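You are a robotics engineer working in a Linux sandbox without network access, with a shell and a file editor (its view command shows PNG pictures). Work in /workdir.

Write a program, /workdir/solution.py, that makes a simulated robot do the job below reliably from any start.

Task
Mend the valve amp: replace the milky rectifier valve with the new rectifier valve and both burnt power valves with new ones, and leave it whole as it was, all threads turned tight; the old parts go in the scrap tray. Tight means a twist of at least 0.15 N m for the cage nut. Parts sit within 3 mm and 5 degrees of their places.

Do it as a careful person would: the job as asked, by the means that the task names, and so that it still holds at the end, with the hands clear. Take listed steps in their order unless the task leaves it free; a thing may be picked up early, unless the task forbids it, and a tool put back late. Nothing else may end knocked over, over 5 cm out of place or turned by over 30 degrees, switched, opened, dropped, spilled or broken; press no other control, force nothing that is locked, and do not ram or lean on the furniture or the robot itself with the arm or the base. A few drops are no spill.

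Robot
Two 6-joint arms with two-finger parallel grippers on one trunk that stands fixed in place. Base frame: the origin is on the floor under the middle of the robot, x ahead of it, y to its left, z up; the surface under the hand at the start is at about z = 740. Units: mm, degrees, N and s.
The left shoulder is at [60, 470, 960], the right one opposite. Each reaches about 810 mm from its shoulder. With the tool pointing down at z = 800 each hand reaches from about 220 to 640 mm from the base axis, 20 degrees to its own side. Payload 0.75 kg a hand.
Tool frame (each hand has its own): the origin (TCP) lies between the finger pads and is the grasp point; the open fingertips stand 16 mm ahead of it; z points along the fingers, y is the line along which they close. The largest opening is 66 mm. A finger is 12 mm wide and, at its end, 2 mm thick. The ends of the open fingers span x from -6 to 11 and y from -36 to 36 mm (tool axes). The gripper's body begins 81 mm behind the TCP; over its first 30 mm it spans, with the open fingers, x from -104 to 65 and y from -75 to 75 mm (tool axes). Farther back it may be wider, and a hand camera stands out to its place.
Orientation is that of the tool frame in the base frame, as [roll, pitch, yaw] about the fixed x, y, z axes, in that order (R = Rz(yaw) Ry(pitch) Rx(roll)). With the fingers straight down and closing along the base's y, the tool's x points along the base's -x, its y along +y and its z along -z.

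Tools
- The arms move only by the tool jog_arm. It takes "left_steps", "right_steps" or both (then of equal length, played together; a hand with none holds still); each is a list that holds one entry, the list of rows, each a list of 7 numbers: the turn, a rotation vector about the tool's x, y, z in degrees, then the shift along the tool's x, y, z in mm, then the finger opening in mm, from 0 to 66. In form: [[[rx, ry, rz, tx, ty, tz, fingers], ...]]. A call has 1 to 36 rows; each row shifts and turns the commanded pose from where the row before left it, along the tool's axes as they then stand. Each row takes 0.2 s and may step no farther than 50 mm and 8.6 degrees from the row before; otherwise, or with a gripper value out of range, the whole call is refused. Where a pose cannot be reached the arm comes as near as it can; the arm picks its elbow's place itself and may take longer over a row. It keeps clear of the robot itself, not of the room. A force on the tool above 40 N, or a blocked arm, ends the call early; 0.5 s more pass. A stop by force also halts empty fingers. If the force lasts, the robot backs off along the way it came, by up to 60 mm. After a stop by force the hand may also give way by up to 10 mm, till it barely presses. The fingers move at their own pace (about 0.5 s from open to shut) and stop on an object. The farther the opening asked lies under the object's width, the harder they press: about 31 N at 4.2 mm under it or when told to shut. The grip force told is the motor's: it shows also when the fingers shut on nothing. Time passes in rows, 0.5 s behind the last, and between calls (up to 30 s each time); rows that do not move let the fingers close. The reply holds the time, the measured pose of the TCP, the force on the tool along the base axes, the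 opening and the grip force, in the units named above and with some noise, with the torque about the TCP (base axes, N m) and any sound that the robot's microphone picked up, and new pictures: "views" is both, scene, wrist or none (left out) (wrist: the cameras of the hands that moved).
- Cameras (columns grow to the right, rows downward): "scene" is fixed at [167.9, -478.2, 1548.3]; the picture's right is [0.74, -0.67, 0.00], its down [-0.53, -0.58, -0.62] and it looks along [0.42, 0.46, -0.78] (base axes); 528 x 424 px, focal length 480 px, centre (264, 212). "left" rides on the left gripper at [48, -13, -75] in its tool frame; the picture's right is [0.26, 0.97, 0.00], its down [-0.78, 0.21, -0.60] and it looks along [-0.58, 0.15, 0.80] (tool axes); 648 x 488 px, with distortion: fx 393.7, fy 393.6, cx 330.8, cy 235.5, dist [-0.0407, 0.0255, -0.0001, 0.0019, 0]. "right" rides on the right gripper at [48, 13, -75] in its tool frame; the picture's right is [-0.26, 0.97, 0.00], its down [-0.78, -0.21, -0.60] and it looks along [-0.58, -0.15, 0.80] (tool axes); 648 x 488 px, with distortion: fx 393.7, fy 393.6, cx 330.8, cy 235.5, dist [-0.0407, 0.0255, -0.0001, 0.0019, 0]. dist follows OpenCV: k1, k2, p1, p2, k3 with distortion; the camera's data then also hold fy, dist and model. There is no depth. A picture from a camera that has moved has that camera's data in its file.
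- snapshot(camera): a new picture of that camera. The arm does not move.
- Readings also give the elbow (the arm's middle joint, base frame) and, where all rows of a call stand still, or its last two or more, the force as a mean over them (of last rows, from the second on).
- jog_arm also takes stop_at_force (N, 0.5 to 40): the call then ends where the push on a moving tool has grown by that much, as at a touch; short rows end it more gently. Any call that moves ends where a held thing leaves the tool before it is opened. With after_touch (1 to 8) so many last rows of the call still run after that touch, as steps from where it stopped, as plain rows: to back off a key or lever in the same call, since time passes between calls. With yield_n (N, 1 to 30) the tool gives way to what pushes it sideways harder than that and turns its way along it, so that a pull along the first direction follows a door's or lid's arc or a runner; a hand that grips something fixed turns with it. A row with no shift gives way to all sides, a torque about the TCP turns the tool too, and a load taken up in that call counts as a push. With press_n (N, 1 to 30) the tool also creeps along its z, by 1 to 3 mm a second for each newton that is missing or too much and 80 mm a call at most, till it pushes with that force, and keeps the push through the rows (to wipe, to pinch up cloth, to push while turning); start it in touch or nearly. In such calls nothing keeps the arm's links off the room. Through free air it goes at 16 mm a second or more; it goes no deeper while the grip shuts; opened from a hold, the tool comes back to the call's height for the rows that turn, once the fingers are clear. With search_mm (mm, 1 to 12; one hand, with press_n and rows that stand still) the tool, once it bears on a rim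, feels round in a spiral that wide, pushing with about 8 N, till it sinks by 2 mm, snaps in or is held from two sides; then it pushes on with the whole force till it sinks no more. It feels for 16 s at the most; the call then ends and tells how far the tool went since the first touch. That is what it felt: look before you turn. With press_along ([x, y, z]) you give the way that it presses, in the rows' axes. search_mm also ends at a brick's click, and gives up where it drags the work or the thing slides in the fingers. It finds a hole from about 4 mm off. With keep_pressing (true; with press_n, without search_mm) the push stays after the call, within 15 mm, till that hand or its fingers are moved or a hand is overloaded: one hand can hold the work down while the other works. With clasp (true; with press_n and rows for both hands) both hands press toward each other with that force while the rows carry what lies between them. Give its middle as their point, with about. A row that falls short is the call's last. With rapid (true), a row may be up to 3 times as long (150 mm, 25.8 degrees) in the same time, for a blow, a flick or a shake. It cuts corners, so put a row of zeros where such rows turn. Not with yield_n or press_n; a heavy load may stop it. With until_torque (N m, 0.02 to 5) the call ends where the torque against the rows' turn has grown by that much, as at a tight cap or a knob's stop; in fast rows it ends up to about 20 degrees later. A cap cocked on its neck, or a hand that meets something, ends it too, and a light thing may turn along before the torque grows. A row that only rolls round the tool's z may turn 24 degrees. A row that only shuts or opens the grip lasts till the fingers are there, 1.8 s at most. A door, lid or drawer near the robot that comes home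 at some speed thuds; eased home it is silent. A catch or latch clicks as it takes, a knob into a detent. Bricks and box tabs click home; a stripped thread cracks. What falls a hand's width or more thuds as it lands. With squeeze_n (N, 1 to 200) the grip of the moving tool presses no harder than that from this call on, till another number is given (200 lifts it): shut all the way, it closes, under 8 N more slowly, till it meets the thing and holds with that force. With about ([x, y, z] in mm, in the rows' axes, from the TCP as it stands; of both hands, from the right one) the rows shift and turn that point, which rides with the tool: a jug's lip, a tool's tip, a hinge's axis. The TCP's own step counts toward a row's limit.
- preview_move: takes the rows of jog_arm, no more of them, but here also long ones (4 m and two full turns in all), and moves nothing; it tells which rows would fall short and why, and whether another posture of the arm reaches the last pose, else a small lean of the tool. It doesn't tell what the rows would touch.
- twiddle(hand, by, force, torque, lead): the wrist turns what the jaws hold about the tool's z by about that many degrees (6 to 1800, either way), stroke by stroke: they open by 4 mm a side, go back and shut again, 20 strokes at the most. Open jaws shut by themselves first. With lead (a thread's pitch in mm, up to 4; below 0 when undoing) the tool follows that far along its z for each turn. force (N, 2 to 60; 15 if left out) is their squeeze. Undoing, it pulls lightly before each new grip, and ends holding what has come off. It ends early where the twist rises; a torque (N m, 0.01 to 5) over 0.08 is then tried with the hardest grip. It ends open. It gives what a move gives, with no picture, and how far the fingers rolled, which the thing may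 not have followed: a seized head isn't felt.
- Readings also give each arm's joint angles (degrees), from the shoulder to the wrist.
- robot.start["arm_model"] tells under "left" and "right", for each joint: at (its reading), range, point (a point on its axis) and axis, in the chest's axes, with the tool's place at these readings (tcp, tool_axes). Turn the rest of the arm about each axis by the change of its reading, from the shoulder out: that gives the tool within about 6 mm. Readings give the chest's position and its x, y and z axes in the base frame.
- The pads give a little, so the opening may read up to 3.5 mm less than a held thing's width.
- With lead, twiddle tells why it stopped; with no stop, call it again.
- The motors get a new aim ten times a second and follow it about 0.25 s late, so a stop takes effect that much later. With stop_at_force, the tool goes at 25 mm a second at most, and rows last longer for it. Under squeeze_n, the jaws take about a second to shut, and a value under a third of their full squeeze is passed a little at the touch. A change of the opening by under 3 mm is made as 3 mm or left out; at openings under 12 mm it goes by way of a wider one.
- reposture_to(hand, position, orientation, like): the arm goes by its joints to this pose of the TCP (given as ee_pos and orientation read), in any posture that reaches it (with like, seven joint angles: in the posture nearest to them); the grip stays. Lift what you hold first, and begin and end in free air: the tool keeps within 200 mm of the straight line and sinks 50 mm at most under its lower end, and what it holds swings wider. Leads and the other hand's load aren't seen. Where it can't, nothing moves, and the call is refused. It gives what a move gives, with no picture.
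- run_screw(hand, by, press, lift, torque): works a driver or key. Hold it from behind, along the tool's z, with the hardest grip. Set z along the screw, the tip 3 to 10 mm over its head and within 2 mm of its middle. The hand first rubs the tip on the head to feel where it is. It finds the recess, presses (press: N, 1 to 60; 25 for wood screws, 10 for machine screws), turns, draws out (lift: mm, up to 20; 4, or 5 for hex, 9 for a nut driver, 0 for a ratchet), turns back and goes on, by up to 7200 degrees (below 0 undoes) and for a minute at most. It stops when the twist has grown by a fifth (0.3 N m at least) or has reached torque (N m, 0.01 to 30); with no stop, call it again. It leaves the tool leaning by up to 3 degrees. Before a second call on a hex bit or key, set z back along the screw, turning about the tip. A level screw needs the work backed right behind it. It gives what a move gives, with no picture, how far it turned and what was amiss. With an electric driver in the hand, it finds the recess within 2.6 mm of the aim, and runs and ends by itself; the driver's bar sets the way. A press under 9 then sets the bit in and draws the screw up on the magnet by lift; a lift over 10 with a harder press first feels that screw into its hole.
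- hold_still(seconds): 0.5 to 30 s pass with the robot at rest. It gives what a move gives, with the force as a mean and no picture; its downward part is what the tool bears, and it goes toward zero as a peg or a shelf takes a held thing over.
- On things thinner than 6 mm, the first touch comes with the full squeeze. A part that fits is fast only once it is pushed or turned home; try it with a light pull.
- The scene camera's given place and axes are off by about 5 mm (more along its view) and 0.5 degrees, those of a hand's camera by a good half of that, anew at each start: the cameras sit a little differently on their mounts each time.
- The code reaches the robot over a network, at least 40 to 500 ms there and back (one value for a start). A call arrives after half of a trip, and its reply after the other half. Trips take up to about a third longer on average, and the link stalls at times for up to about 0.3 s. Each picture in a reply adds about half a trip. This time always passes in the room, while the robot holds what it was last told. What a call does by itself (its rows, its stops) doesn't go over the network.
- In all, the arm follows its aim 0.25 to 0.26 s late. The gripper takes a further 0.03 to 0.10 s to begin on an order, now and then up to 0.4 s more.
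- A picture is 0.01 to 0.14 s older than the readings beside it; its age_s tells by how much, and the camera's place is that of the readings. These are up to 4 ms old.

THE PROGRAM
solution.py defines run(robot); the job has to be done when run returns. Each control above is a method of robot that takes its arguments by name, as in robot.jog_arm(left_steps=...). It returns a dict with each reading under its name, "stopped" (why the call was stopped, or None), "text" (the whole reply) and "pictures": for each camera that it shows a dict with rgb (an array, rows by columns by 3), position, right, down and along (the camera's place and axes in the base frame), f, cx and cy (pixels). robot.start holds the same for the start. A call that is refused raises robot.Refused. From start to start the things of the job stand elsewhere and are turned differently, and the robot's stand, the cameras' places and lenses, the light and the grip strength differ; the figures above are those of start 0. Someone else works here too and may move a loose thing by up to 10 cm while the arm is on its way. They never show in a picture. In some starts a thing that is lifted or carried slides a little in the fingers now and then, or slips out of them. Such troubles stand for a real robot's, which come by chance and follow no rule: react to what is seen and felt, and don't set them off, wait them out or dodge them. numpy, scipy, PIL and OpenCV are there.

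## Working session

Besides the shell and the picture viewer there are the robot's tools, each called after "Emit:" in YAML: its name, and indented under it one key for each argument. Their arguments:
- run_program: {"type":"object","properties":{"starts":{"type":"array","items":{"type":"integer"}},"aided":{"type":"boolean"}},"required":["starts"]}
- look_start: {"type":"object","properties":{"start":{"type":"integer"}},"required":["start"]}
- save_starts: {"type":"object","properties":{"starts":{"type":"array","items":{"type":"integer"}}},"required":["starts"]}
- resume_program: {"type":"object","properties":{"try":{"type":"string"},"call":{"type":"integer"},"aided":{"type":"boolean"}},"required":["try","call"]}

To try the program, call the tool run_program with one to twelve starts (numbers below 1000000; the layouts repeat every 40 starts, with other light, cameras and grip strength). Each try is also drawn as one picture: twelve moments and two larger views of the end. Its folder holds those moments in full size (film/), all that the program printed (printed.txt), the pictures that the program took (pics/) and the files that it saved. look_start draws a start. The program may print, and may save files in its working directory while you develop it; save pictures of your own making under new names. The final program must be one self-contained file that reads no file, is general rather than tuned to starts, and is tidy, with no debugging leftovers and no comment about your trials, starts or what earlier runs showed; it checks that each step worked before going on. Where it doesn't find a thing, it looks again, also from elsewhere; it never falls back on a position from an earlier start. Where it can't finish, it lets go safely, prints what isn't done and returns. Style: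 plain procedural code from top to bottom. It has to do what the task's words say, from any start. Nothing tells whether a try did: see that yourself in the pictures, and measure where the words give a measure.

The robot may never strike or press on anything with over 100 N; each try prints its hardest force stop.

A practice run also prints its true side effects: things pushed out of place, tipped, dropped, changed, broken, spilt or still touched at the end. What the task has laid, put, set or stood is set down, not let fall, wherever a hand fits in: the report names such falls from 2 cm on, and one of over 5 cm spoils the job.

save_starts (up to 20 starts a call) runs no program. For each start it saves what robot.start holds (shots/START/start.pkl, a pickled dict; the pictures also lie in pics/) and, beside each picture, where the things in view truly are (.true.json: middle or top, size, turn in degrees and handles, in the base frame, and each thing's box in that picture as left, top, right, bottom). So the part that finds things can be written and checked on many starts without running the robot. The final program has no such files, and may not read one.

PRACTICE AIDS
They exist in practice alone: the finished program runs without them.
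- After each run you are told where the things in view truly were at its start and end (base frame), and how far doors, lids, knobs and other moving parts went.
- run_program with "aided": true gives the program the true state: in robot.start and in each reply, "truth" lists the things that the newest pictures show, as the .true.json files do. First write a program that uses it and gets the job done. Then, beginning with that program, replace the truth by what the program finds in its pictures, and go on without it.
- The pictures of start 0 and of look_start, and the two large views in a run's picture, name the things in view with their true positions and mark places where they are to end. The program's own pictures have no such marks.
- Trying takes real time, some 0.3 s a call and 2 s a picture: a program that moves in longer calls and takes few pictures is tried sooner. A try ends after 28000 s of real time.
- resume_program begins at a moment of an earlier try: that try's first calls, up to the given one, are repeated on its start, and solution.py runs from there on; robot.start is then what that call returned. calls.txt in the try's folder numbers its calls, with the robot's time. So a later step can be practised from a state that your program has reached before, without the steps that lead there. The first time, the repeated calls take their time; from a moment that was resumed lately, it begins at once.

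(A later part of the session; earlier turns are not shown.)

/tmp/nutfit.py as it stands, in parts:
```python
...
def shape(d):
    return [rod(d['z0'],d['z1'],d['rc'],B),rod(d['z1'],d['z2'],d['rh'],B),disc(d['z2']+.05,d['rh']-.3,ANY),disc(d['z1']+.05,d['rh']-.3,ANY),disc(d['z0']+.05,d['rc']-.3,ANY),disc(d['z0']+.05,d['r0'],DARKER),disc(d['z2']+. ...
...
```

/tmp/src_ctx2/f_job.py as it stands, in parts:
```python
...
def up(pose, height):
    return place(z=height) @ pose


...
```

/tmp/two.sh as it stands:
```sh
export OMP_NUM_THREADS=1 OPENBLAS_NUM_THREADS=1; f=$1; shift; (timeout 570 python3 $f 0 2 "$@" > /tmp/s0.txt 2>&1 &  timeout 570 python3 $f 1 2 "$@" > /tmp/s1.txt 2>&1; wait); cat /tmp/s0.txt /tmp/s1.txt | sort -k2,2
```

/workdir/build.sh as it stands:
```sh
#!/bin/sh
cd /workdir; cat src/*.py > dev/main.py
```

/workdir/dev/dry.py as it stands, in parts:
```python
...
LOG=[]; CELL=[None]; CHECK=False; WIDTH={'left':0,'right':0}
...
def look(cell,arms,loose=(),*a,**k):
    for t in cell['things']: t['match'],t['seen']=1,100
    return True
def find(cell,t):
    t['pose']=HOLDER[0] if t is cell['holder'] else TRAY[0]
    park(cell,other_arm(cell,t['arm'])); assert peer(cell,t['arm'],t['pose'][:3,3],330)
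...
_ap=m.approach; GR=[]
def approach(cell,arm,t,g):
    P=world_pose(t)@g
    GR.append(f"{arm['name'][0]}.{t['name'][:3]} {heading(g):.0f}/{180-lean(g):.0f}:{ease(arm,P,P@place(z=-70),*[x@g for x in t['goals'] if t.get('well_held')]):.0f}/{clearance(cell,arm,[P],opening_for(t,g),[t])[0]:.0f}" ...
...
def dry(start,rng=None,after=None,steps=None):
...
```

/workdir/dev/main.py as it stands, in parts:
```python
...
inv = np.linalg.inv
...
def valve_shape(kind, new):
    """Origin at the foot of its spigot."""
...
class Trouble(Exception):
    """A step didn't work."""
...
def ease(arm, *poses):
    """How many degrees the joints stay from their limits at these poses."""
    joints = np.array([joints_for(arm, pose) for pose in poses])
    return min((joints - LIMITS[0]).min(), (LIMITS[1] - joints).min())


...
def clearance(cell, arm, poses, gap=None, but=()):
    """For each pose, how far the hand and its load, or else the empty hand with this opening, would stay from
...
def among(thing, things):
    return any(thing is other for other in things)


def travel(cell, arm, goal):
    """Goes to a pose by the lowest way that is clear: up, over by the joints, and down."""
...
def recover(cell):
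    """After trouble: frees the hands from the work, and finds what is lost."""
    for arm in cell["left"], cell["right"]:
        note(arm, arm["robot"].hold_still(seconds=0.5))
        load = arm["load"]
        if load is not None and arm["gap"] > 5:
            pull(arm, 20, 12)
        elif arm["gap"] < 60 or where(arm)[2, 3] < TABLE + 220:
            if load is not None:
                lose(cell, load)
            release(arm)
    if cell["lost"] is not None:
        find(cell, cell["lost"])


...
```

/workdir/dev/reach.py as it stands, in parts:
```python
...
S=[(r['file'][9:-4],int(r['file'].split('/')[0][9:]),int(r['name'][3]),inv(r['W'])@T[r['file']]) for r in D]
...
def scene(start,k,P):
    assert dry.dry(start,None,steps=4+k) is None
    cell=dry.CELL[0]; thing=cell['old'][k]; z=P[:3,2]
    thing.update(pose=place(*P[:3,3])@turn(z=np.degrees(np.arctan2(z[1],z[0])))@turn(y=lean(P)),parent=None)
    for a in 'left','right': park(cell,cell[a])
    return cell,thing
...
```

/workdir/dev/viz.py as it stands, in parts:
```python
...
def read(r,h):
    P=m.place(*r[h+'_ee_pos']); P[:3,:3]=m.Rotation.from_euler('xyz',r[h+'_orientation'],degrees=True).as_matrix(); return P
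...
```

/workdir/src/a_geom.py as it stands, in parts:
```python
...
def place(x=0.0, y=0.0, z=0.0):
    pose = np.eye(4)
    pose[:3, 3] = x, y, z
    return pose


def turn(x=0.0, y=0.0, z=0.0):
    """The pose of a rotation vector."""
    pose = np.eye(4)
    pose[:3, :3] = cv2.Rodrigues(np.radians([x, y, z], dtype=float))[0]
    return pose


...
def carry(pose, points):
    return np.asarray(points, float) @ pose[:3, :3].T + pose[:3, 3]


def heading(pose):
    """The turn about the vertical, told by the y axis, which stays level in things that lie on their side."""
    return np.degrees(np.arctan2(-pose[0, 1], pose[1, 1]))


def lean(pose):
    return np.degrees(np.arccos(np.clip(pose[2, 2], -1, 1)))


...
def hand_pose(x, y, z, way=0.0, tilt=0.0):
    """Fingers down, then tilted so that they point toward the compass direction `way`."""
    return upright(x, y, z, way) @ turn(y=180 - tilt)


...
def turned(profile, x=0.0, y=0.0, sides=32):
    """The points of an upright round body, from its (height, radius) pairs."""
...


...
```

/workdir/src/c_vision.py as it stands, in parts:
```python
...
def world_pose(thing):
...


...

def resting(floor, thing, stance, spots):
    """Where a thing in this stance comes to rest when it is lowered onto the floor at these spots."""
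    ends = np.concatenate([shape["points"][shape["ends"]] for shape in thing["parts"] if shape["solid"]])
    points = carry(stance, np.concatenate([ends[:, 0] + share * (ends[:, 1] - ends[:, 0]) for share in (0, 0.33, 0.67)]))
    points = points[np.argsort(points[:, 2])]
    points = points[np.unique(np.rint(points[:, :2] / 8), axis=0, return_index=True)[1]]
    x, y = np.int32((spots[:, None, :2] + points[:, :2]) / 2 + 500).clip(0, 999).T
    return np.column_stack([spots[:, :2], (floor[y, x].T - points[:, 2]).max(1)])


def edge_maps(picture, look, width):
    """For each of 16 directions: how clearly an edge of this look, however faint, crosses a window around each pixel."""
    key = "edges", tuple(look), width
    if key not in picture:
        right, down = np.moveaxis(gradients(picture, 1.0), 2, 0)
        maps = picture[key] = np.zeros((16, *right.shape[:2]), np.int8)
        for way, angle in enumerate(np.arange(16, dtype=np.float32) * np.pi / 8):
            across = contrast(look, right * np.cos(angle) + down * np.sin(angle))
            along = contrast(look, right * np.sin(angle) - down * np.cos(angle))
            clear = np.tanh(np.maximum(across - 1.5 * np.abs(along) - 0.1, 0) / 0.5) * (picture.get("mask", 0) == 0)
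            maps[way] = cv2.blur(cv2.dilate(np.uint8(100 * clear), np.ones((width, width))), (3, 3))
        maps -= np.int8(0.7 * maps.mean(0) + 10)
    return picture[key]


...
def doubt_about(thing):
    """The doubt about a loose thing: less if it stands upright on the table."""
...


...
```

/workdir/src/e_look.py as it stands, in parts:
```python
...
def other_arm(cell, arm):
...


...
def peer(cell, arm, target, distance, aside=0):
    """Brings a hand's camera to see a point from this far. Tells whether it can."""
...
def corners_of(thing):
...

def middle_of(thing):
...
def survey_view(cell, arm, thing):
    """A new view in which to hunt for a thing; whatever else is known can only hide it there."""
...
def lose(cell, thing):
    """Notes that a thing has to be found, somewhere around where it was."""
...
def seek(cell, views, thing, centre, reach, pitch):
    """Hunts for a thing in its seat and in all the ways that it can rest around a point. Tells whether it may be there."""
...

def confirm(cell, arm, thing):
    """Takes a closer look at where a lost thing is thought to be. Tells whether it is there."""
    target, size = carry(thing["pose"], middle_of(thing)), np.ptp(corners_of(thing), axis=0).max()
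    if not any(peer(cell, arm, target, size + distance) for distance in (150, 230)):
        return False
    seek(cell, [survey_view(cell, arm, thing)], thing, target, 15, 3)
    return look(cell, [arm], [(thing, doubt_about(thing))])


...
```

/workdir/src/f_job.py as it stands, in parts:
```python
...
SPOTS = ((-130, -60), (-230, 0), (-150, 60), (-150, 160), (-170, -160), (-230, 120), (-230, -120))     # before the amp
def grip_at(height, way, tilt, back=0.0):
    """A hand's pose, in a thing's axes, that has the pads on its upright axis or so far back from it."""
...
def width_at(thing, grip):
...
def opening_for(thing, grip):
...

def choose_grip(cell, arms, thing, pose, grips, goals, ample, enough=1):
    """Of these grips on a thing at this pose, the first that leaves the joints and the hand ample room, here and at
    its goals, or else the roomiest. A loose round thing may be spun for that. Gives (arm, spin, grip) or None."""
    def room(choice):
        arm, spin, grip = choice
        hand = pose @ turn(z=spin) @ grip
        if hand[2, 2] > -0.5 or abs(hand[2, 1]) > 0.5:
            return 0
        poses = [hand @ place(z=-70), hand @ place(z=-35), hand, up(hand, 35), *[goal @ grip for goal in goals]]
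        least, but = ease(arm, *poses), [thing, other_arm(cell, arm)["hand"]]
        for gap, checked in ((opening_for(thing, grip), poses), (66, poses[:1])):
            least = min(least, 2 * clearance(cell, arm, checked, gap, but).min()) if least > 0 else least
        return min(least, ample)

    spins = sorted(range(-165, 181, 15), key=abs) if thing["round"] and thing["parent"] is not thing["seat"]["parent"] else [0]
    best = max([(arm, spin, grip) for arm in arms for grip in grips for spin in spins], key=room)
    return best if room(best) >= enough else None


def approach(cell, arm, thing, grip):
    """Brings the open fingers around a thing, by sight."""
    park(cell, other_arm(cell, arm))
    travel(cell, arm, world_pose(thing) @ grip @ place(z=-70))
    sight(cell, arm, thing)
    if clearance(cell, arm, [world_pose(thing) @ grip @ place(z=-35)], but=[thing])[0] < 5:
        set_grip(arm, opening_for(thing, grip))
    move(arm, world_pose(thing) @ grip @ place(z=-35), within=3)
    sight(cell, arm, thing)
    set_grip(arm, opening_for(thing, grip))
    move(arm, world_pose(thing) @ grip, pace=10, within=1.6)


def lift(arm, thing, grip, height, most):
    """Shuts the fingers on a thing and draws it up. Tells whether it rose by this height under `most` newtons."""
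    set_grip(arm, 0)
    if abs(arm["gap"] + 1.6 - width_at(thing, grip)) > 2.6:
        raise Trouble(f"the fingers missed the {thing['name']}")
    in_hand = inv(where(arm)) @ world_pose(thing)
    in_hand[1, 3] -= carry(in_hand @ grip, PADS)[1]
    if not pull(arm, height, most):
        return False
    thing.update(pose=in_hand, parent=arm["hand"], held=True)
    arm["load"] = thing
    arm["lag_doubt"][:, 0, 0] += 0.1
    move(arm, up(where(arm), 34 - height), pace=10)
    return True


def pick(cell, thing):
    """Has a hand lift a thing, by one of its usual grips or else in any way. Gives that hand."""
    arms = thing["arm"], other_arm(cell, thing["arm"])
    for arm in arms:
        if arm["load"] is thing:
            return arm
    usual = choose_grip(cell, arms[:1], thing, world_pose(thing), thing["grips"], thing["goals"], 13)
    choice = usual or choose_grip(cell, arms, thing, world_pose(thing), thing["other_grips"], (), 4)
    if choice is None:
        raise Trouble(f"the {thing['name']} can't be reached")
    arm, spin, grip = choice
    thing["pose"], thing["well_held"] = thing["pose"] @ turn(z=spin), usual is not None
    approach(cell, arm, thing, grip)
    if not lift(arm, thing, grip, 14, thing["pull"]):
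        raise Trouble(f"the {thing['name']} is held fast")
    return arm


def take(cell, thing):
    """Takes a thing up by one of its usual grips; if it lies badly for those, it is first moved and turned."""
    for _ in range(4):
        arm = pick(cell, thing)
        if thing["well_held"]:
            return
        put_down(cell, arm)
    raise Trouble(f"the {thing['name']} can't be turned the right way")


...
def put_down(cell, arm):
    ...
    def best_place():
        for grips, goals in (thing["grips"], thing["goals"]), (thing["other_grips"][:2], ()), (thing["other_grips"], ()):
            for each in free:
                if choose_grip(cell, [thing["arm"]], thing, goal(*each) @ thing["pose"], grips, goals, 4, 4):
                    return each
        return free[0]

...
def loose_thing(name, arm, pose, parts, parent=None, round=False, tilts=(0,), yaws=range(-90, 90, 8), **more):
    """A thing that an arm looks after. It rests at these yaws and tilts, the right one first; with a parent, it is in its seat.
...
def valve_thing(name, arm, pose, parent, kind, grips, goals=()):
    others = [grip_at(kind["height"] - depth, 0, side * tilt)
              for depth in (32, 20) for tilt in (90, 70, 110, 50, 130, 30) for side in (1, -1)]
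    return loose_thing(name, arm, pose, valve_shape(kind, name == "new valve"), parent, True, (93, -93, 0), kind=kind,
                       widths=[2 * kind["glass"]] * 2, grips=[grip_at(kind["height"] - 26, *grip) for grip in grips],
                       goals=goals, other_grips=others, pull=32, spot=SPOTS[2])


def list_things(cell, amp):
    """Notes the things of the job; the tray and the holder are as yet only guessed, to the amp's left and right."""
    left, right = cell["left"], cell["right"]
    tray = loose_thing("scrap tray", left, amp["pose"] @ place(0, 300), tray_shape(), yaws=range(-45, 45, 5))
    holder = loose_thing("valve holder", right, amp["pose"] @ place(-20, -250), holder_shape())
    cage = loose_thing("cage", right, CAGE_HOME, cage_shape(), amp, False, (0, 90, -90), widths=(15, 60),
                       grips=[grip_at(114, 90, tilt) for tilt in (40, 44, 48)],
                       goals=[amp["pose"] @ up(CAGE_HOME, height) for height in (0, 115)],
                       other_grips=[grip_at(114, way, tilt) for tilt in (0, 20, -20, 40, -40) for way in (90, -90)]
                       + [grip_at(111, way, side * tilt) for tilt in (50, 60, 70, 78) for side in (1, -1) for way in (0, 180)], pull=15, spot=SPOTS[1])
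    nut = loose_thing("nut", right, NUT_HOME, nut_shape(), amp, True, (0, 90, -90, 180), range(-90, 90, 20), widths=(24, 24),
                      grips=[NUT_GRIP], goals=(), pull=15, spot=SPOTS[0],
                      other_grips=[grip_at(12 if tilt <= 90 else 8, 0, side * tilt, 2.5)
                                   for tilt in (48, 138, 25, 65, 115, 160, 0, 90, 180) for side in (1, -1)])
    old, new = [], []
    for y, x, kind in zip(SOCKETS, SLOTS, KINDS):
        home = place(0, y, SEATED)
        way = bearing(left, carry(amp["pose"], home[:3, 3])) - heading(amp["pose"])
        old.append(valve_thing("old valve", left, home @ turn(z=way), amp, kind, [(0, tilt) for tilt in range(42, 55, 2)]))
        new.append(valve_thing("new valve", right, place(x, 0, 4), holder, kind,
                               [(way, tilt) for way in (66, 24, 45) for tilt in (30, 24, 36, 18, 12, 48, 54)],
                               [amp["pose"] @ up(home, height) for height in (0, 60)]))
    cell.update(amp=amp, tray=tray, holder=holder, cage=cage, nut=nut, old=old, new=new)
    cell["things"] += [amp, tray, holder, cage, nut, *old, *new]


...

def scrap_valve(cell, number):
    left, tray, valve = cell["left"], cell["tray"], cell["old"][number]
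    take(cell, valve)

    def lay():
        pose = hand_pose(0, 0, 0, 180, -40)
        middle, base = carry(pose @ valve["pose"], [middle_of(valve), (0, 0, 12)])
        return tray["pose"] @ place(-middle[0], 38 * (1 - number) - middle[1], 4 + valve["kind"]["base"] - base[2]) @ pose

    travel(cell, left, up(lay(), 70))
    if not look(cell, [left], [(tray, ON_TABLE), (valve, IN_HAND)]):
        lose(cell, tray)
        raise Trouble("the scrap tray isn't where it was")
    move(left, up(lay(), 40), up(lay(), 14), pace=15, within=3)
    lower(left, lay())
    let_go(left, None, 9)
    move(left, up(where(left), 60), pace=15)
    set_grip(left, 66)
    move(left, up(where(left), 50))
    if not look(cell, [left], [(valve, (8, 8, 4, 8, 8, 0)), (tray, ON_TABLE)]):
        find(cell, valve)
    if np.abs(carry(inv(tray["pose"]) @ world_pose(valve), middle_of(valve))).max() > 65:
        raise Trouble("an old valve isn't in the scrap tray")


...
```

```bash
cd /workdir && for r in 2 9; do echo == $r; grep -n "INJECT\|HUNT\|SETTLE\|Trouble\|APPROACH\|FAILED\|LOOK confirm" runs/042_start$r/trace.txt | awk '/INJECT/{n++} n>=2' | head -16 | cut -c1-200; done; grep -h "HUNT\|LOOK confirm" runs/042_start*/trace.txt | grep -v "valve \[\|None" | awk '{print}' | grep -i "tray\|holder" | cut -c1-150 | head -40
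```

```text
== 2
302:[251 850s] INJECT DROP old valve [521.5  -0.2 935.9]
304:[252 856s] Trouble: the old valve slipped out.
324:[260 869s] HUNT old valve [645.6  -8.5 861.2] 41/91 0.56/39 1 views 3s
327:[262 877s] HUNT old valve [644.7   0.  862.6] 109/97 0.62/74 1 views 3s
328:[263 877s] LOOK confirm ok amp 0.74/177 l[-0.2 -0.2 -0.1 -0.  -0.1  0. ] old1 0.66/74 d[ 0.6 -0.1 -0.  -0.3 -0.1  0.1] 3.9s
329:[263 877s] SETTLE old1 [644.6  -0.1 863.1] 108/97 -> [644.6  -0.1 862.4] 108/93 
332:[263 877s] Trouble: the old valve can't be reached.
351:[269 890s] Trouble: the old valve can't be reached.
367:[272 893s] Trouble: the old valve can't be reached.
383:[275 896s] Trouble: the old valve can't be reached.
399:[278 899s] Trouble: the old valve can't be reached.
415:[281 902s] Trouble: the old valve can't be reached.
== 9
216:[172 558s] INJECT DROP old valve [523.8 111.6 893.2]
218:[173 564s] Trouble: the old valve slipped out.
241:[181 579s] HUNT old valve [519.6 169.3 786.4] -1/93 0.51/45 1 views 2s
244:[183 585s] HUNT old valve [519.8 167.7 786.3] 2/93 0.36/72 1 views 2s
245:[184 585s] LOOK confirm FAILED amp 0.74/171 l[-0.2 -0.1 -0.1 -0.  -0.   0. ] old0 0.47/73 d[ 0.  0.  0.  0. -0.  0.] 2.7s
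248:[186 593s] HUNT old valve [529.3 171.3 786.5] 3/92 0.59/93 2 views 3s
251:[188 602s] HUNT old valve [526.4 168.2 783.7] 4/93 0.51/72 1 views 2s
252:[189 602s] LOOK confirm ok amp 0.71/188 l[-0.2 -0.2 -0.4 -0.  -0.   0. ] old0 0.55/72 d[-0.4 -1.   1.4 -0.4 -0.1  0. ] 1.9s
253:[189 602s] SETTLE old0 [525.1 167.4 783.1] 3/93 -> [525.1 167.4 784.8] 3/93 
255:[189 602s] APPROACH left old0 grip -0/42 [525.1 167.4 784.8] -178/93
257:[191 613s] LOOK sight FAILED amp 0.85/145 l[-3.1 -0.5 -1.1 -0.  -0.1 -0.1] old0 0.33/75 d[ 0.  0.  0.  0. -0. -0.] 2.1s
258:[191 613s] Trouble: the old valve isn't where it was.
281:[199 632s] HUNT old valve [521.7 165.1 784.5] -177/93 0.49/50 1 views 2s
284:[201 637s] HUNT old valve [527.3 167.8 785.4] -177/92 0.49/73 1 views 2s
285:[202 637s] LOOK confirm ok amp 0.75/177 l[-0.1 -0.1 -0.2 -0.   0.  -0. ] old0 0.58/72 d[ 1.1 -0.5 -0.4 -5.3  9.5 -8.9] 2.8s
286:[202 637s] SETTLE old0 [529.2 164.3 775.6] -170/102 -> [529.2 164.3 782.9] -170/93 
[19 40s] HUNT scrap tray [543.3 240.1 754.2] 90/0 0.73/105 1 views 25s
[21 73s] HUNT scrap tray [541.4 240.4 754.2] 0/0 0.75/143 1 views 92s
[22 73s] LOOK confirm ok amp 0.78/64 l[-0.7 -0.2 -2.  -0.1 -0.1 -0. ] tray 0.77/142 d[-0.3  0.2  0.   0.   0.   0.1] 17.0s
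[25 115s] HUNT valve holder [ 495.5 -276.8  748.1] 21/0 0.94/81 1 views 18s
[27 139s] HUNT valve holder [ 496.9 -276.4  748.1] 21/0 0.97/95 1 views 17s
[28 139s] LOOK confirm ok amp 0.92/127 r[-0.3 -0.6 -0.7 -0.2 -0.  -0.2] holder 0.99/97 d[-1.3  0.3  0.   0.   0.   0. ] 11.3s
[19 147s] HUNT scrap tray [535.2 222.7 754.2] -1/0 0.74/106 1 views 12s
[21 165s] HUNT scrap tray [533.6 222.6 754.2] -91/0 0.78/140 1 views 5s
[22 165s] LOOK confirm ok amp 0.84/60 l[-0.3 -1.   1.  -0.2 -0.3 -0.2] tray 0.81/139 d[0.6 0.8 0.  0.  0.  0.1] 3.9s
[25 180s] HUNT valve holder [ 408.8 -285.5  748.1] -11/0 0.73/82 1 views 18s
[27 203s] HUNT valve holder [ 407.  -285.5  748.1] -11/0 0.60/86 1 views 5s
[28 203s] LOOK confirm ok amp 0.89/139 r[ 0.   0.2  0.5 -0.  -0.  -0. ] holder 0.64/86 d[ 1.2  0.5  0.   0.   0.  -0.1] 3.9s
[19 40s] HUNT scrap tray [537.7 241.2 754.2] 1/0 0.53/103 1 views 23s
[21 70s] HUNT scrap tray [535.7 242.1 754.2] -89/0 0.70/135 1 views 11s
[22 70s] LOOK confirm ok amp 0.76/58 l[ 1.5  0.7 -3.2  0.1  0.1  0. ] tray 0.71/135 d[-1.2 -0.9  0.   0.   0.   0.1] 271.9s
[25 121s] HUNT valve holder [ 471.1 -256.7  748.1] -14/0 0.52/75 1 views 26s
[27 151s] HUNT valve holder [ 471.  -256.8  748.1] -14/0 0.61/84 1 views 19s
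[28 151s] LOOK confirm ok amp 0.95/131 r[ 0.2 -0.4 -0.2 -0.1 -0.   0.1] holder 0.56/83 d[ 0.1  0.1  0.   0.   0.  -0. ] 12.4s
[19 148s] HUNT scrap tray [538.4 226.9 754.2] -89/0 0.64/102 1 views 12s
[21 166s] HUNT scrap tray [536.7 226.6 754.2] -179/0 0.75/135 1 views 6s
[22 166s] LOOK confirm ok amp 0.87/64 l[-0.4 -0.2  1.2 -0.1 -0.4  0. ] tray 0.80/138 d[0.1 0.2 0.  0.  0.  0.1] 4.2s
[25 182s] HUNT valve holder [ 512.2 -267.1  748.1] 4/0 0.96/80 1 views 19s
[27 206s] HUNT valve holder [ 510.9 -267.3  748.1] 4/0 0.97/98 1 views 5s
[28 206s] LOOK confirm ok amp 0.89/138 r[-0.3 -0.4  0.2  0.1 -0.1  0. ] holder 0.97/98 d[ 1.7  0.4  0.   0.   0.  -0.1] 3.8s
[19 148s] HUNT scrap tray [546.7 242.  754.2] -1/0 0.65/105 1 views 2s
[21 154s] HUNT scrap tray [549.4 240.7 754.2] -91/0 0.74/133 1 views 2s
[22 154s] LOOK confirm ok amp 0.75/56 l[-0.6 -0.6  1.1 -0.1 -0.4 -0. ] tray 0.77/133 d[-0.5  0.5  0.   0.   0.   0.6] 3.2s
[25 167s] HUNT valve holder [ 512.8 -264.8  748.1] 4/0 0.95/81 1 views 21s
[27 195s] HUNT valve holder [ 513.6 -264.9  748.1] 4/0 0.98/99 1 views 10s
[28 195s] LOOK confirm ok amp 0.78/132 r[-1.   0.1 -0.3 -0.  -0.2  0. ] holder 0.98/99 d[-0.3  0.3  0.   0.   0.  -0. ] 6.7s
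[19 89s] HUNT scrap tray [536.2 223.3 754.2] -90/0 0.83/105 1 views 11s
[21 106s] HUNT scrap tray [534.9 222.2 754.2] -90/0 0.81/140 1 views 1s
[22 106s] LOOK confirm ok amp 0.74/70 l[-1.4 -0.5  1.9 -0.1 -0.2 -0. ] tray 0.70/142 d[ 0.7 -1.1  0.   0.   0.  -0. ] 2.2s
[25 116s] HUNT valve holder [ 462.1 -311.9  748.1] 5/0 0.95/88 1 views 25s
[27 146s] HUNT valve holder [ 462.2 -312.8  748.1] 5/0 0.95/98 1 views 14s
[28 146s] LOOK confirm ok amp 0.92/121 r[-0.3 -0.1  0.3 -0.2 -0.1  0.1] holder 0.97/98 d[ 0.4  1.3  0.   0.   0.  -0. ] 8.1s
[19 72s] HUNT scrap tray [534.9 245.2 754.2] 1/0 0.69/104 1 views 12s
[21 89s] HUNT scrap tray [530.9 244.8 754.2] -89/0 0.72/148 1 views 2s
[22 89s] LOOK confirm ok amp 0.70/75 l[-1.6 -0.6  2.4 -0.  -0.2 -0.1] tray 0.72/147 d[1.2 1.8 0.  0.  0.  0.1] 2.4s
[25 99s] HUNT valve holder [ 461.2 -269.6  748.1] 6/0 0.96/89 1 views 26s
```

```bash
cd /workdir && sh /tmp/two.sh dev/seektest.py old nut cage > /tmp/base.txt; python3 - <<'E'
s=open('src/c_vision.py').read()
old=s[s.index("def resting("):s.index("def edge_maps")]
new='''def resting(floor, thing, stance, spots):
    """Where a thing in this stance rests at these spots: on the level that bears the half of it."""
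    ends = np.concatenate([shape["points"][shape["ends"]] for shape in thing["parts"] if shape["solid"]])
    points = carry(stance, np.concatenate([ends[:, 0] + share * (ends[:, 1] - ends[:, 0]) for share in (0, 0.33, 0.67)]))
    under = np.unique(np.rint(points[:, :2] / 8), axis=0) * 8
    x, y = np.int32((spots[:, None, :2] + under) / 2 + 500).clip(0, 999).T
    return np.column_stack([spots[:, :2], np.sort(floor[y, x], axis=0)[len(under) // 2] - points[:, 2].min()])


'''
open('src/c_vision.py','w').write(s.replace(old,new))
E
./build.sh; cat /tmp/base.txt
```

```text
036_start13/drop_8.pkl cage 3 | d5 err 1/0 0.85/185 7s  | d5 err 0/0 0.87/345 13s 
036_start14/drop_8.pkl cage 0 | d46 err 88/98 0.54/167 7s BAD | d46 err 2/0 0.96/506 18s 
036_start15/drop_8.pkl cage 0 | d13 err 1/0 0.91/170 7s  | d13 err 1/0 0.94/491 19s 
036_start16/drop_8.pkl cage 90 | d156 err 240/174 0.53/107 8s BAD | d156 err 19/179 0.50/263 11s BAD
036_start17/drop_8.pkl cage 0 | d11 err 2/0 0.93/175 6s  | d11 err 2/0 0.96/515 16s 
036_start2/drop_8.pkl cage 0 | d40 err 1/0 0.94/172 6s  | d40 err 1/0 0.91/500 17s 
036_start3/drop_8.pkl cage 0 | d50 err 3/0 0.80/180 6s  | d50 err 4/0 0.88/506 16s 
036_start4/drop_8.pkl cage 90 | d231 err 301/14 0.52/172 6s BAD | d231 err 287/93 0.40/392 12s BAD no
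036_start13/drop_0.pkl nut 180 | d44 err 119/89 0.43/60 3s BAD | d44 err 2/2 0.78/73 6s 
036_start14/drop_0.pkl nut 0 | d1 err 3/178 0.58/49 3s BAD | d1 err 2/1 0.81/125 6s 
036_start15/drop_0.pkl nut 90 | d229 err 315/14 0.41/55 2s BAD | d229 err 305/90 0.37/154 6s BAD no
036_start16/drop_0.pkl nut 180 | d35 err 120/2 0.39/84 2s BAD no | d35 err 2/2 0.84/71 6s 
036_start17/drop_0.pkl nut 180 | d39 err 140/91 0.34/37 2s BAD no | d39 err 2/1 0.81/68 5s 
036_start2/drop_0.pkl nut 0 | d71 err 4/179 0.70/47 3s BAD | d71 err 2/4 0.82/125 6s 
036_start3/drop_0.pkl nut 0 | d4 err 9/3 0.83/46 3s BAD | d4 err 3/3 0.88/137 6s 
036_start4/drop_0.pkl nut 0 | d2 err 2/2 0.60/41 2s  | d2 err 2/2 0.78/124 5s 
036_start13/drop_2.pkl old0 92 | d71 err 112/57 0.36/53 3s BAD no | d71 err 2/1 0.81/74 4s 
036_start14/drop_2.pkl old0 92 | d81 err 2/1 0.77/39 2s  | d81 err 1/1 0.76/67 4s 
036_start15/drop_2.pkl old0 92 | d106 err 5/4 0.85/41 3s  | d106 err 3/5 0.82/77 4s 
036_start16/drop_2.pkl old0 93 | d22 err 3/3 0.71/45 3s  | d22 err 3/2 0.85/133 7s 
036_start17/drop_2.pkl old0 92 | d75 err 3/7 0.62/44 2s  | d75 err 1/1 0.90/94 3s 
036_start2/drop_2.pkl old0 93 | d116 err 10/173 0.58/37 2s BAD | d116 err 10/174 0.66/66 3s BAD
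036_start3/drop_2.pkl old0 93 | d31 err 2/3 0.75/43 2s  | d31 err 4/3 0.81/138 5s 
036_start4/drop_2.pkl old0 0 | d65 err 2/0 0.63/13 2s  | d65 err 1/0 0.79/33 4s 
036_start15/drop_3.pkl old1 93 | d54 err 1/3 0.79/41 3s  | d54 err 2/3 0.88/79 4s 
036_start16/drop_3.pkl old1 94 | d63 err 6/6 0.57/29 3s  | d63 err 4/164 0.56/51 4s BAD
036_start3/drop_3.pkl old1 92 | d13 err 5/1 0.80/34 2s  | d13 err 5/1 0.80/34 1s 
036_start4/drop_3.pkl old1 93 | d37 err 115/128 0.54/24 2s BAD | d37 err 115/128 0.54/24 1s BAD
036_start13/drop_4.pkl old2 93 | d48 err 27/162 0.43/38 3s BAD | d48 err 2/4 0.56/76 4s 
036_start14/drop_4.pkl old2 92 | d73 err 116/105 0.47/28 3s BAD | d73 err 116/105 0.47/28 2s BAD
036_start15/drop_4.pkl old2 92 | d41 err 31/175 0.49/40 2s BAD | d41 err 4/177 0.78/71 4s BAD
036_start16/drop_4.pkl old2 94 | d84 err 6/2 0.57/40 3s  | d84 err 43/168 0.49/84 4s BAD
036_start17/drop_4.pkl old2 93 | d83 err 5/174 0.32/32 3s BAD no | d83 err 2/175 0.46/63 4s BAD
036_start2/drop_4.pkl old2 93 | d50 err 180/44 0.45/38 3s BAD | d50 err 180/44 0.45/38 2s BAD
036_start3/drop_4.pkl old2 94 | d84 err 128/169 0.54/36 2s BAD | d84 err 128/169 0.54/36 1s BAD
```

```bash
cd /workdir && sh /tmp/two.sh dev/seektest.py > /tmp/new.txt; cat /tmp/new.txt
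```

```text
036_start13/drop_8.pkl cage 3 | d5 err 1/0 0.85/185 6s  | d5 err 1/0 0.87/345 11s 
036_start14/drop_8.pkl cage 0 | d46 err 2/0 0.96/176 6s  | d46 err 2/0 0.96/506 18s 
036_start15/drop_8.pkl cage 0 | d13 err 1/0 0.91/170 8s  | d13 err 1/0 0.94/491 18s 
036_start16/drop_8.pkl cage 90 | d156 err 20/179 0.51/141 7s BAD | d156 err 19/179 0.50/263 12s BAD
036_start17/drop_8.pkl cage 0 | d11 err 2/0 0.93/175 7s  | d11 err 2/0 0.96/515 19s 
036_start2/drop_8.pkl cage 0 | d40 err 1/0 0.94/172 8s  | d40 err 1/0 0.91/500 22s 
036_start3/drop_8.pkl cage 0 | d50 err 3/0 0.80/180 8s  | d50 err 4/0 0.88/506 21s 
036_start4/drop_8.pkl cage 90 | d231 err 268/111 0.40/124 8s BAD | d231 err 137/22 0.33/232 13s BAD no
036_start14/drop_5.pkl new0 92 | d75 err 16/18 0.37/47 3s BAD no | d75 err 16/18 0.37/47 2s BAD no
036_start15/drop_5.pkl new0 93 | d43 err 2/2 0.57/57 4s  | d43 err 2/2 0.59/113 6s 
036_start16/drop_5.pkl new0 0 | d3 err 3/0 0.81/65 4s  | d3 err 2/0 0.79/110 6s 
036_start17/drop_5.pkl new0 0 | d5 err 2/1 0.70/61 4s  | d5 err 2/0 0.77/164 10s 
036_start4/drop_5.pkl new0 0 | d2 err 2/0 0.79/41 4s  | d2 err 5/0 0.83/149 10s 
036_start14/drop_6.pkl new1 94 | d57 err 4/10 0.59/43 4s  | d57 err 9/160 0.43/139 10s BAD
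036_start15/drop_6.pkl new1 0 | d57 err 2/2 0.69/54 5s  | d57 err 2/1 0.74/141 11s 
036_start16/drop_6.pkl new1 92 | d193 err 49/10 0.29/44 4s BAD no | d193 err 92/167 0.32/66 6s BAD no
036_start2/drop_6.pkl new1 94 | d55 err 4/3 0.52/48 5s  | d55 err 1/1 0.52/146 11s 
036_start3/drop_6.pkl new1 94 | d90 err 19/65 0.35/37 4s BAD no | d90 err 18/171 0.40/150 11s BAD
036_start4/drop_6.pkl new1 0 | d5 err 3/1 0.75/47 4s  | d5 err 3/1 0.81/133 10s 
036_start13/drop_7.pkl new2 115 | d98 err 22/50 0.38/49 4s BAD no | d98 err 10/25 0.45/141 10s BAD
036_start14/drop_7.pkl new2 93 | d55 err 2/1 0.55/47 4s  | d55 err 2/2 0.56/135 9s 
036_start16/drop_7.pkl new2 97 | d38 err 5/4 0.61/40 5s  | d38 err 3/5 0.62/69 5s 
036_start17/drop_7.pkl new2 94 | d72 err 3/4 0.53/48 4s  | d72 err 3/3 0.45/91 6s 
036_start2/drop_7.pkl new2 93 | d46 err 10/163 0.36/47 4s BAD no | d46 err 21/75 0.36/130 11s BAD no
036_start3/drop_7.pkl new2 0 | d7 err 2/4 0.56/35 5s  | d7 err 4/2 0.79/129 11s 
036_start13/drop_0.pkl nut 180 | d44 err 119/0 0.41/66 2s BAD | d44 err 2/2 0.78/73 5s 
036_start14/drop_0.pkl nut 0 | d1 err 3/178 0.58/49 2s BAD | d1 err 2/1 0.81/125 5s 
036_start15/drop_0.pkl nut 90 | d229 err 337/6 0.35/47 2s BAD no | d229 err 315/91 0.38/160 6s BAD no
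036_start16/drop_0.pkl nut 180 | d35 err 40/179 0.15/43 2s BAD no | d35 err 2/2 0.84/71 6s 
036_start17/drop_0.pkl nut 180 | d39 err 122/0 0.34/84 2s BAD no | d39 err 2/1 0.81/68 6s 
036_start2/drop_0.pkl nut 0 | d71 err 2/2 0.85/41 3s  | d71 err 2/4 0.82/125 7s 
036_start3/drop_0.pkl nut 0 | d4 err 9/3 0.83/46 3s BAD | d4 err 3/3 0.87/137 6s 
036_start4/drop_0.pkl nut 0 | d2 err 2/2 0.60/41 3s  | d2 err 2/2 0.78/124 6s 
036_start13/drop_2.pkl old0 92 | d71 err 4/0 0.70/32 2s  | d71 err 2/1 0.81/74 4s 
036_start14/drop_2.pkl old0 92 | d81 err 6/2 0.72/37 2s  | d81 err 4/2 0.75/66 3s 
036_start15/drop_2.pkl old0 92 | d106 err 5/4 0.85/41 2s  | d106 err 3/5 0.82/77 4s 
036_start16/drop_2.pkl old0 93 | d22 err 3/3 0.71/45 3s  | d22 err 3/2 0.85/133 6s 
036_start17/drop_2.pkl old0 92 | d75 err 1/1 0.86/44 3s  | d75 err 1/1 0.90/94 4s 
036_start2/drop_2.pkl old0 93 | d116 err 1/3 0.77/43 3s  | d116 err 2/2 0.86/78 4s 
036_start3/drop_2.pkl old0 93 | d31 err 2/3 0.75/43 3s  | d31 err 4/3 0.81/138 7s 
036_start4/drop_2.pkl old0 0 | d65 err 2/0 0.63/13 3s  | d65 err 1/0 0.79/33 4s 
036_start15/drop_3.pkl old1 93 | d54 err 1/3 0.79/41 3s  | d54 err 2/3 0.90/80 4s 
036_start16/drop_3.pkl old1 94 | d63 err 216/79 0.37/38 2s BAD no | d63 err 158/170 0.39/80 4s BAD no
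036_start3/drop_3.pkl old1 92 | d13 err 5/1 0.80/34 2s  | d13 err 5/1 0.80/34 1s 
036_start4/drop_3.pkl old1 93 | d37 err 164/36 0.34/31 2s BAD no | d37 err 164/36 0.34/31 1s BAD no
036_start13/drop_4.pkl old2 93 | d48 err 9/162 0.50/39 2s BAD | d48 err 2/5 0.74/75 3s 
036_start14/drop_4.pkl old2 92 | d73 err 114/93 0.35/27 2s BAD no | d73 err 114/93 0.35/27 1s BAD no
036_start15/drop_4.pkl old2 92 | d41 err 2/177 0.76/36 2s BAD | d41 err 1/176 0.76/72 4s BAD
036_start16/drop_4.pkl old2 94 | d84 err 21/161 0.53/42 3s BAD | d84 err 12/3 0.49/67 4s BAD
036_start17/drop_4.pkl old2 93 | d83 err 212/156 0.40/39 3s BAD no | d83 err 1/2 0.72/68 4s 
036_start2/drop_4.pkl old2 93 | d50 err 59/94 0.50/18 3s BAD | d50 err 59/94 0.50/18 2s BAD
036_start3/drop_4.pkl old2 94 | d84 err 189/10 0.38/32 3s BAD no | d84 err 189/10 0.38/32 2s BAD no
```

```bash
cd /workdir && cp -r src bak/src_ctx10a && python3 - <<'E'
def sub(f,old,new):
    s=open(f).read(); assert s.count(old)==1,(f,old,s.count(old)); open(f,'w').write(s.replace(old,new))
F='src/e_look.py'
s=open(F).read()
sub(F,s[s.index("def confirm("):s.index("def find(")],'''def confirm(cell, arm, thing, view):
    """Takes a closer look, from another side, at where a view shows a lost thing. Tells whether it is there."""
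    target, size = carry(thing["pose"], middle_of(thing)), np.ptp(corners_of(thing), axis=0).max()
    if not any(peer(cell, arm, target, size + far, aside * arm["side"]) for aside in (-25, 25, 0) for far in (150, 230)):
        return False
    seek(cell, [survey_view(cell, arm, thing), view], thing, target, 15, 3)
    return look(cell, [arm], [(thing, doubt_about(thing))])


''')
sub(F,"confirm(cell, arm, thing):\n","confirm(cell, arm, thing, views[0]):\n")
F='src/f_job.py'
s=open(F).read()
sub(F,s[s.index("    def room(choice):"):s.index("def approach(")],'''    def room(arm, spin, grip):
        hand = pose @ turn(z=spin) @ grip
        if hand[2, 2] > -0.5 or abs(hand[2, 1]) > 0.5:
            return 0
        poses = [hand @ place(z=-70), hand @ place(z=-35), hand, up(hand, 35), *[goal @ grip for goal in goals]]
        least, but = ease(arm, *poses), [thing, other_arm(cell, arm)["hand"]]
        for gap, checked in ((opening_for(thing, grip), poses), (66, poses[:1])):
            least = min(least, 2 * clearance(cell, arm, checked, gap, but).min()) if least > enough else least
        return least

    spins = sorted(range(-165, 181, 15), key=abs) if thing["round"] and thing["parent"] is not thing["seat"]["parent"] else [0]
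    best = None
    for choice in [(arm, spin, grip) for arm in arms for grip in grips for spin in spins]:
        if enough < ample and (found := room(*choice)) > enough:
            best, enough = choice, found
    return best


def way_to_grip(cell, thing):
    """One of a thing's usual grips with its own arm, or else any grip with any arm. Gives (arm, spin, grip) or None."""
    arms = thing["arm"], other_arm(cell, thing["arm"])
    return (choose_grip(cell, arms[:1], thing, world_pose(thing), thing["grips"], thing["goals"], 13)
            or choose_grip(cell, arms, thing, world_pose(thing), thing["other_grips"], (), 4))


''')
sub(F,"def choose_grip(cell, arms, thing, pose, grips, goals, ample, enough=1):","def choose_grip(cell, arms, thing, pose, grips, goals, ample, enough=1.0):")
sub(F,"grips, goals, 4, 4):","grips, goals, 4.1, 4):")
sub(F,s[s.index("    arms = thing[\"arm\"], other_arm(cell, thing[\"arm\"])\n    for arm in arms:"):s.index("    approach(cell, arm, thing, grip)\n    if not lift")],'''    for arm in cell["left"], cell["right"]:
        if arm["load"] is thing:
            return arm
    choice = way_to_grip(cell, thing)
    if choice is None:
        lose(cell, thing)
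        raise Trouble(f"the {thing['name']} can't be reached")
    arm, spin, grip = choice
    thing["pose"] = thing["pose"] @ turn(z=spin)
    thing["well_held"] = arm is thing["arm"] and (among(grip, thing["grips"]) or among(thing, cell["old"]))
''')
sub(F,'''Takes a thing up by one of its usual grips; if it lies badly for those, it is first moved and turned.''','''Takes a thing up by a grip that serves for its job; if it lies badly for that, it is first moved and turned.''')
sub(F,"width_at(thing, grip)) > 2.6:","width_at(thing, grip)) > 4:")
sub(F,s[s.index("    others = [grip_at(kind"):s.index("def list_things")],'''    height, width = kind["height"], kind["glass"] + kind["base"]
    others = [grip_at(at, 0, side * tilt, back) for back in (0, 4) for at in (height - 32, height - 18, 22)
              for tilt in (90, 70, 110, 50, 130, 35, 145) for side in (1, -1)]
    return loose_thing(name, arm, pose, valve_shape(kind, name == "new valve"), parent, True, (93, -93, 0), kind=kind,
                       widths=(width, width), grips=[grip_at(height - 26, *grip) for grip in grips],
                       goals=goals, other_grips=others, pull=32, spot=SPOTS[2])


''')
sub(F,s[s.index("def scrap_valve("):s.index("    travel(cell, left, up(lay(), 70))")],'''def scrap_valve(cell, number):
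    left, tray, valve = cell["left"], cell["tray"], cell["old"][number]

    def in_tray():
        return np.abs(carry(inv(tray["pose"]) @ world_pose(valve), middle_of(valve))).max() < 65

    def lay():
        tilt = min(range(-40, 41), key=lambda tilt: abs(lean(hand_pose(0, 0, 0, 0, tilt) @ valve["pose"]) - 93))
        pose = hand_pose(0, 0, 0, 180 if tilt < 10 else 0, tilt)
        middle, base = carry(pose @ valve["pose"], [middle_of(valve), (0, 0, 12)])
        return tray["pose"] @ place(-middle[0], 38 * (1 - number) - middle[1], 4 + valve["kind"]["base"] - base[2]) @ pose

    if not valve["held"] and in_tray() and way_to_grip(cell, valve) is None:
        return
    take(cell, valve)
''')
sub(F,'''    if np.abs(carry(inv(tray["pose"]) @ world_pose(valve), middle_of(valve))).max() > 65:''','''    if not in_tray():''')
E
./build.sh; grep -h "set_grip<lift" runs/04[02]_start*/trace.txt | awk '{for(i=1;i<=NF;i++) if($i=="gap") print $4, int($(i+1)*2)/2}' | sort | uniq -c | awk '{printf "%s%s:%s ", $2,$3,$1}'; echo; python3 - <<'E'
import sys; sys.path.insert(0,'/workdir/dev')
import dry; from main import *
dry.dry(0,None,steps=4); cell=dry.CELL[0]; L=cell['left']; tray=cell['tray']
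for tilt in range(-40,41,10):
    print(tilt,[[round(ease(L,*[tray['pose']@hand_pose(dx,y,z,way,tilt) for z in (25,95)])) for y,dx in ((38,0),(-38,20))] for way in (180,0)])
E
```

```text
l26.5:8 l27:6 l30:7 l30.5:2 r13:2 r13.5:16 r22:3 r22.5:12 r23:4 r26.5:4 r27:7 r29.5:5 
-40 [[11, 17], [-14, -14]]
-30 [[12, 22], [-13, -13]]
-20 [[22, 21], [5, -11]]
-10 [[17, 16], [14, -3]]
0 [[13, 10], [21, 10]]
10 [[10, -3], [26, 16]]
20 [[5, -11], [22, 21]]
30 [[-13, -13], [12, 22]]
40 [[-14, -14], [11, 17]]
```

```bash
cd /workdir && sed -i 's/180 if tilt < 10 else 0/180 if tilt < 0 else 0/' src/f_job.py && ./build.sh && cat > dev/reach2.py <<'E'
"""dry rescue of fallen old valves"""
import sys,time; sys.path.insert(0,'/workdir/dev')
import reach, dry, main as m; from main import *
dry.CHECK=True
for name,start,k,P in reach.S[int(sys.argv[1])::int(sys.argv[2])]:
    dry.CHECK=False; cell,thing=reach.scene(start,k,P); dry.CHECK=True; dry.GR.clear(); dry.LOG.clear(); t=time.time()
    at=f"{carry(thing['pose'],middle_of(thing))-(501,-50,740)} {heading(thing['pose']):.0f}/{lean(P):.0f}"
    try: scrap_valve(cell,k); r='ok'
    except Trouble as e: r=str(e)
    print('x',name,f'old{k}',at,r,*dry.GR,f'{time.time()-t:.0f}s',[l.split('c=')[-1] for l in dry.LOG if 'scrap_valve' in l.split()[1].split('<')[:2] or 'lower' in l],flush=True)
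E
sh /tmp/two.sh dev/reach2.py
```

```text
x 13/drop_2 old0 [30.5 84.2 70.7] -58/92 ok l.old -0/110:17/8 2s ['26', '11', '3', '30', '30']
x 13/drop_4 old2 [115.8 177.7  14.7] -11/93 the old valve can't be reached 2s []
x 14/drop_2 old0 [ 47.3 106.5  71.2] -69/91 ok l.old -0/90:6/4 2s ['2', '11', '3', '30', '30']
x 14/drop_4 old2 [ 44.5 -39.2  68.8] -19/92 ok r.old -0/110:7/5 down@[395.1 -15.5]/93 l.old -0/90:13/-14 6s ['22', '6', '1', '30', '30']
x 15/drop_2 old0 [157.7 182.6  17.3] 29/91 the old valve can't be reached 1s []
x 15/drop_3 old1 [ 59.1 331.7  18.3] -174/93 ok 3s []
x 15/drop_4 old2 [ 68.5 290.   18.9] 140/92 ok l.old -0/90:10/2 7s ['1', '7', '2', '30', '30']
x 16/drop_2 old0 [ 55.1 326.3  19.6] -174/93 ok l.old -0/90:18/2 5s ['12', '11', '6', '30', '30']
x 16/drop_3 old1 [55.1 41.6 68.4] 6/94 ok l.old -0/130:6/2 1s ['6', '1', '-4', '30', '30']
x 16/drop_4 old2 [  8.3 169.   14.9] -165/94 the old valve can't be reached 3s []
x 17/drop_2 old0 [-21. 173.  17.] 7/92 the old valve can't be reached 3s []
x 17/drop_4 old2 [36.9 80.2 69.4] -105/92 ok l.old -0/110:11/4 2s ['18', '6', '1', '30', '30']
x 2/drop_2 old0 [ 61.8 172.4  16.6] 6/93 the old valve can't be reached 2s []
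x 2/drop_4 old2 [ 41.7 -96.7  69.8] -40/93 ok r.old -0/110:14/6 down@[395.1 -15.5]/93 l.old -0/90:13/-14 6s ['22', '6', '1', '30', '30']
x 3/drop_2 old0 [ 50.9 333.7  19.3] -178/93 ok l.old -0/90:12/1 7s ['10', '11', '4', '30', '30']
x 3/drop_3 old1 [ 35.2 102.7  69.5] 76/91 ok l.old -0/42:13/1 2s ['15', '2', '-3', '30', '30']
x 3/drop_4 old2 [ 22.1 109.8  68.7] 79/94 ok l.old -0/90:11/2 4s ['30', '6', '1', '30', '30']
x 4/drop_3 old1 [47.9 31.9 68.3] -146/93 the old valve can't be turned the right way r.old -0/70:8/4 down@[ 287.8 -185.1]/93 r.old -0/90:32/7 down@[ 331.  -263.8]/93 r.old -0/90:33/7 down@[ 331.  -263.8]/93 r.old -0/90:33/7 down@[ 331.  -263.8]/93 15s []
x 42_2 old1 [54.2 73.9 68.7] 98/93 the old valve can't be reached 3s []
x 42_6 old2 [ 47.7 -90.7  68.7] -73/93 ok r.old -0/70:23/3 down@[325.1  24.9]/93 l.old -0/90:8/-16 5s ['23', '5', '0', '30', '30']
x 42_9 old0 [110.6 198.   35.7] 20/93 ok l.old -0/110:8/4 1s ['23', '11', '5', '30', '30']
```

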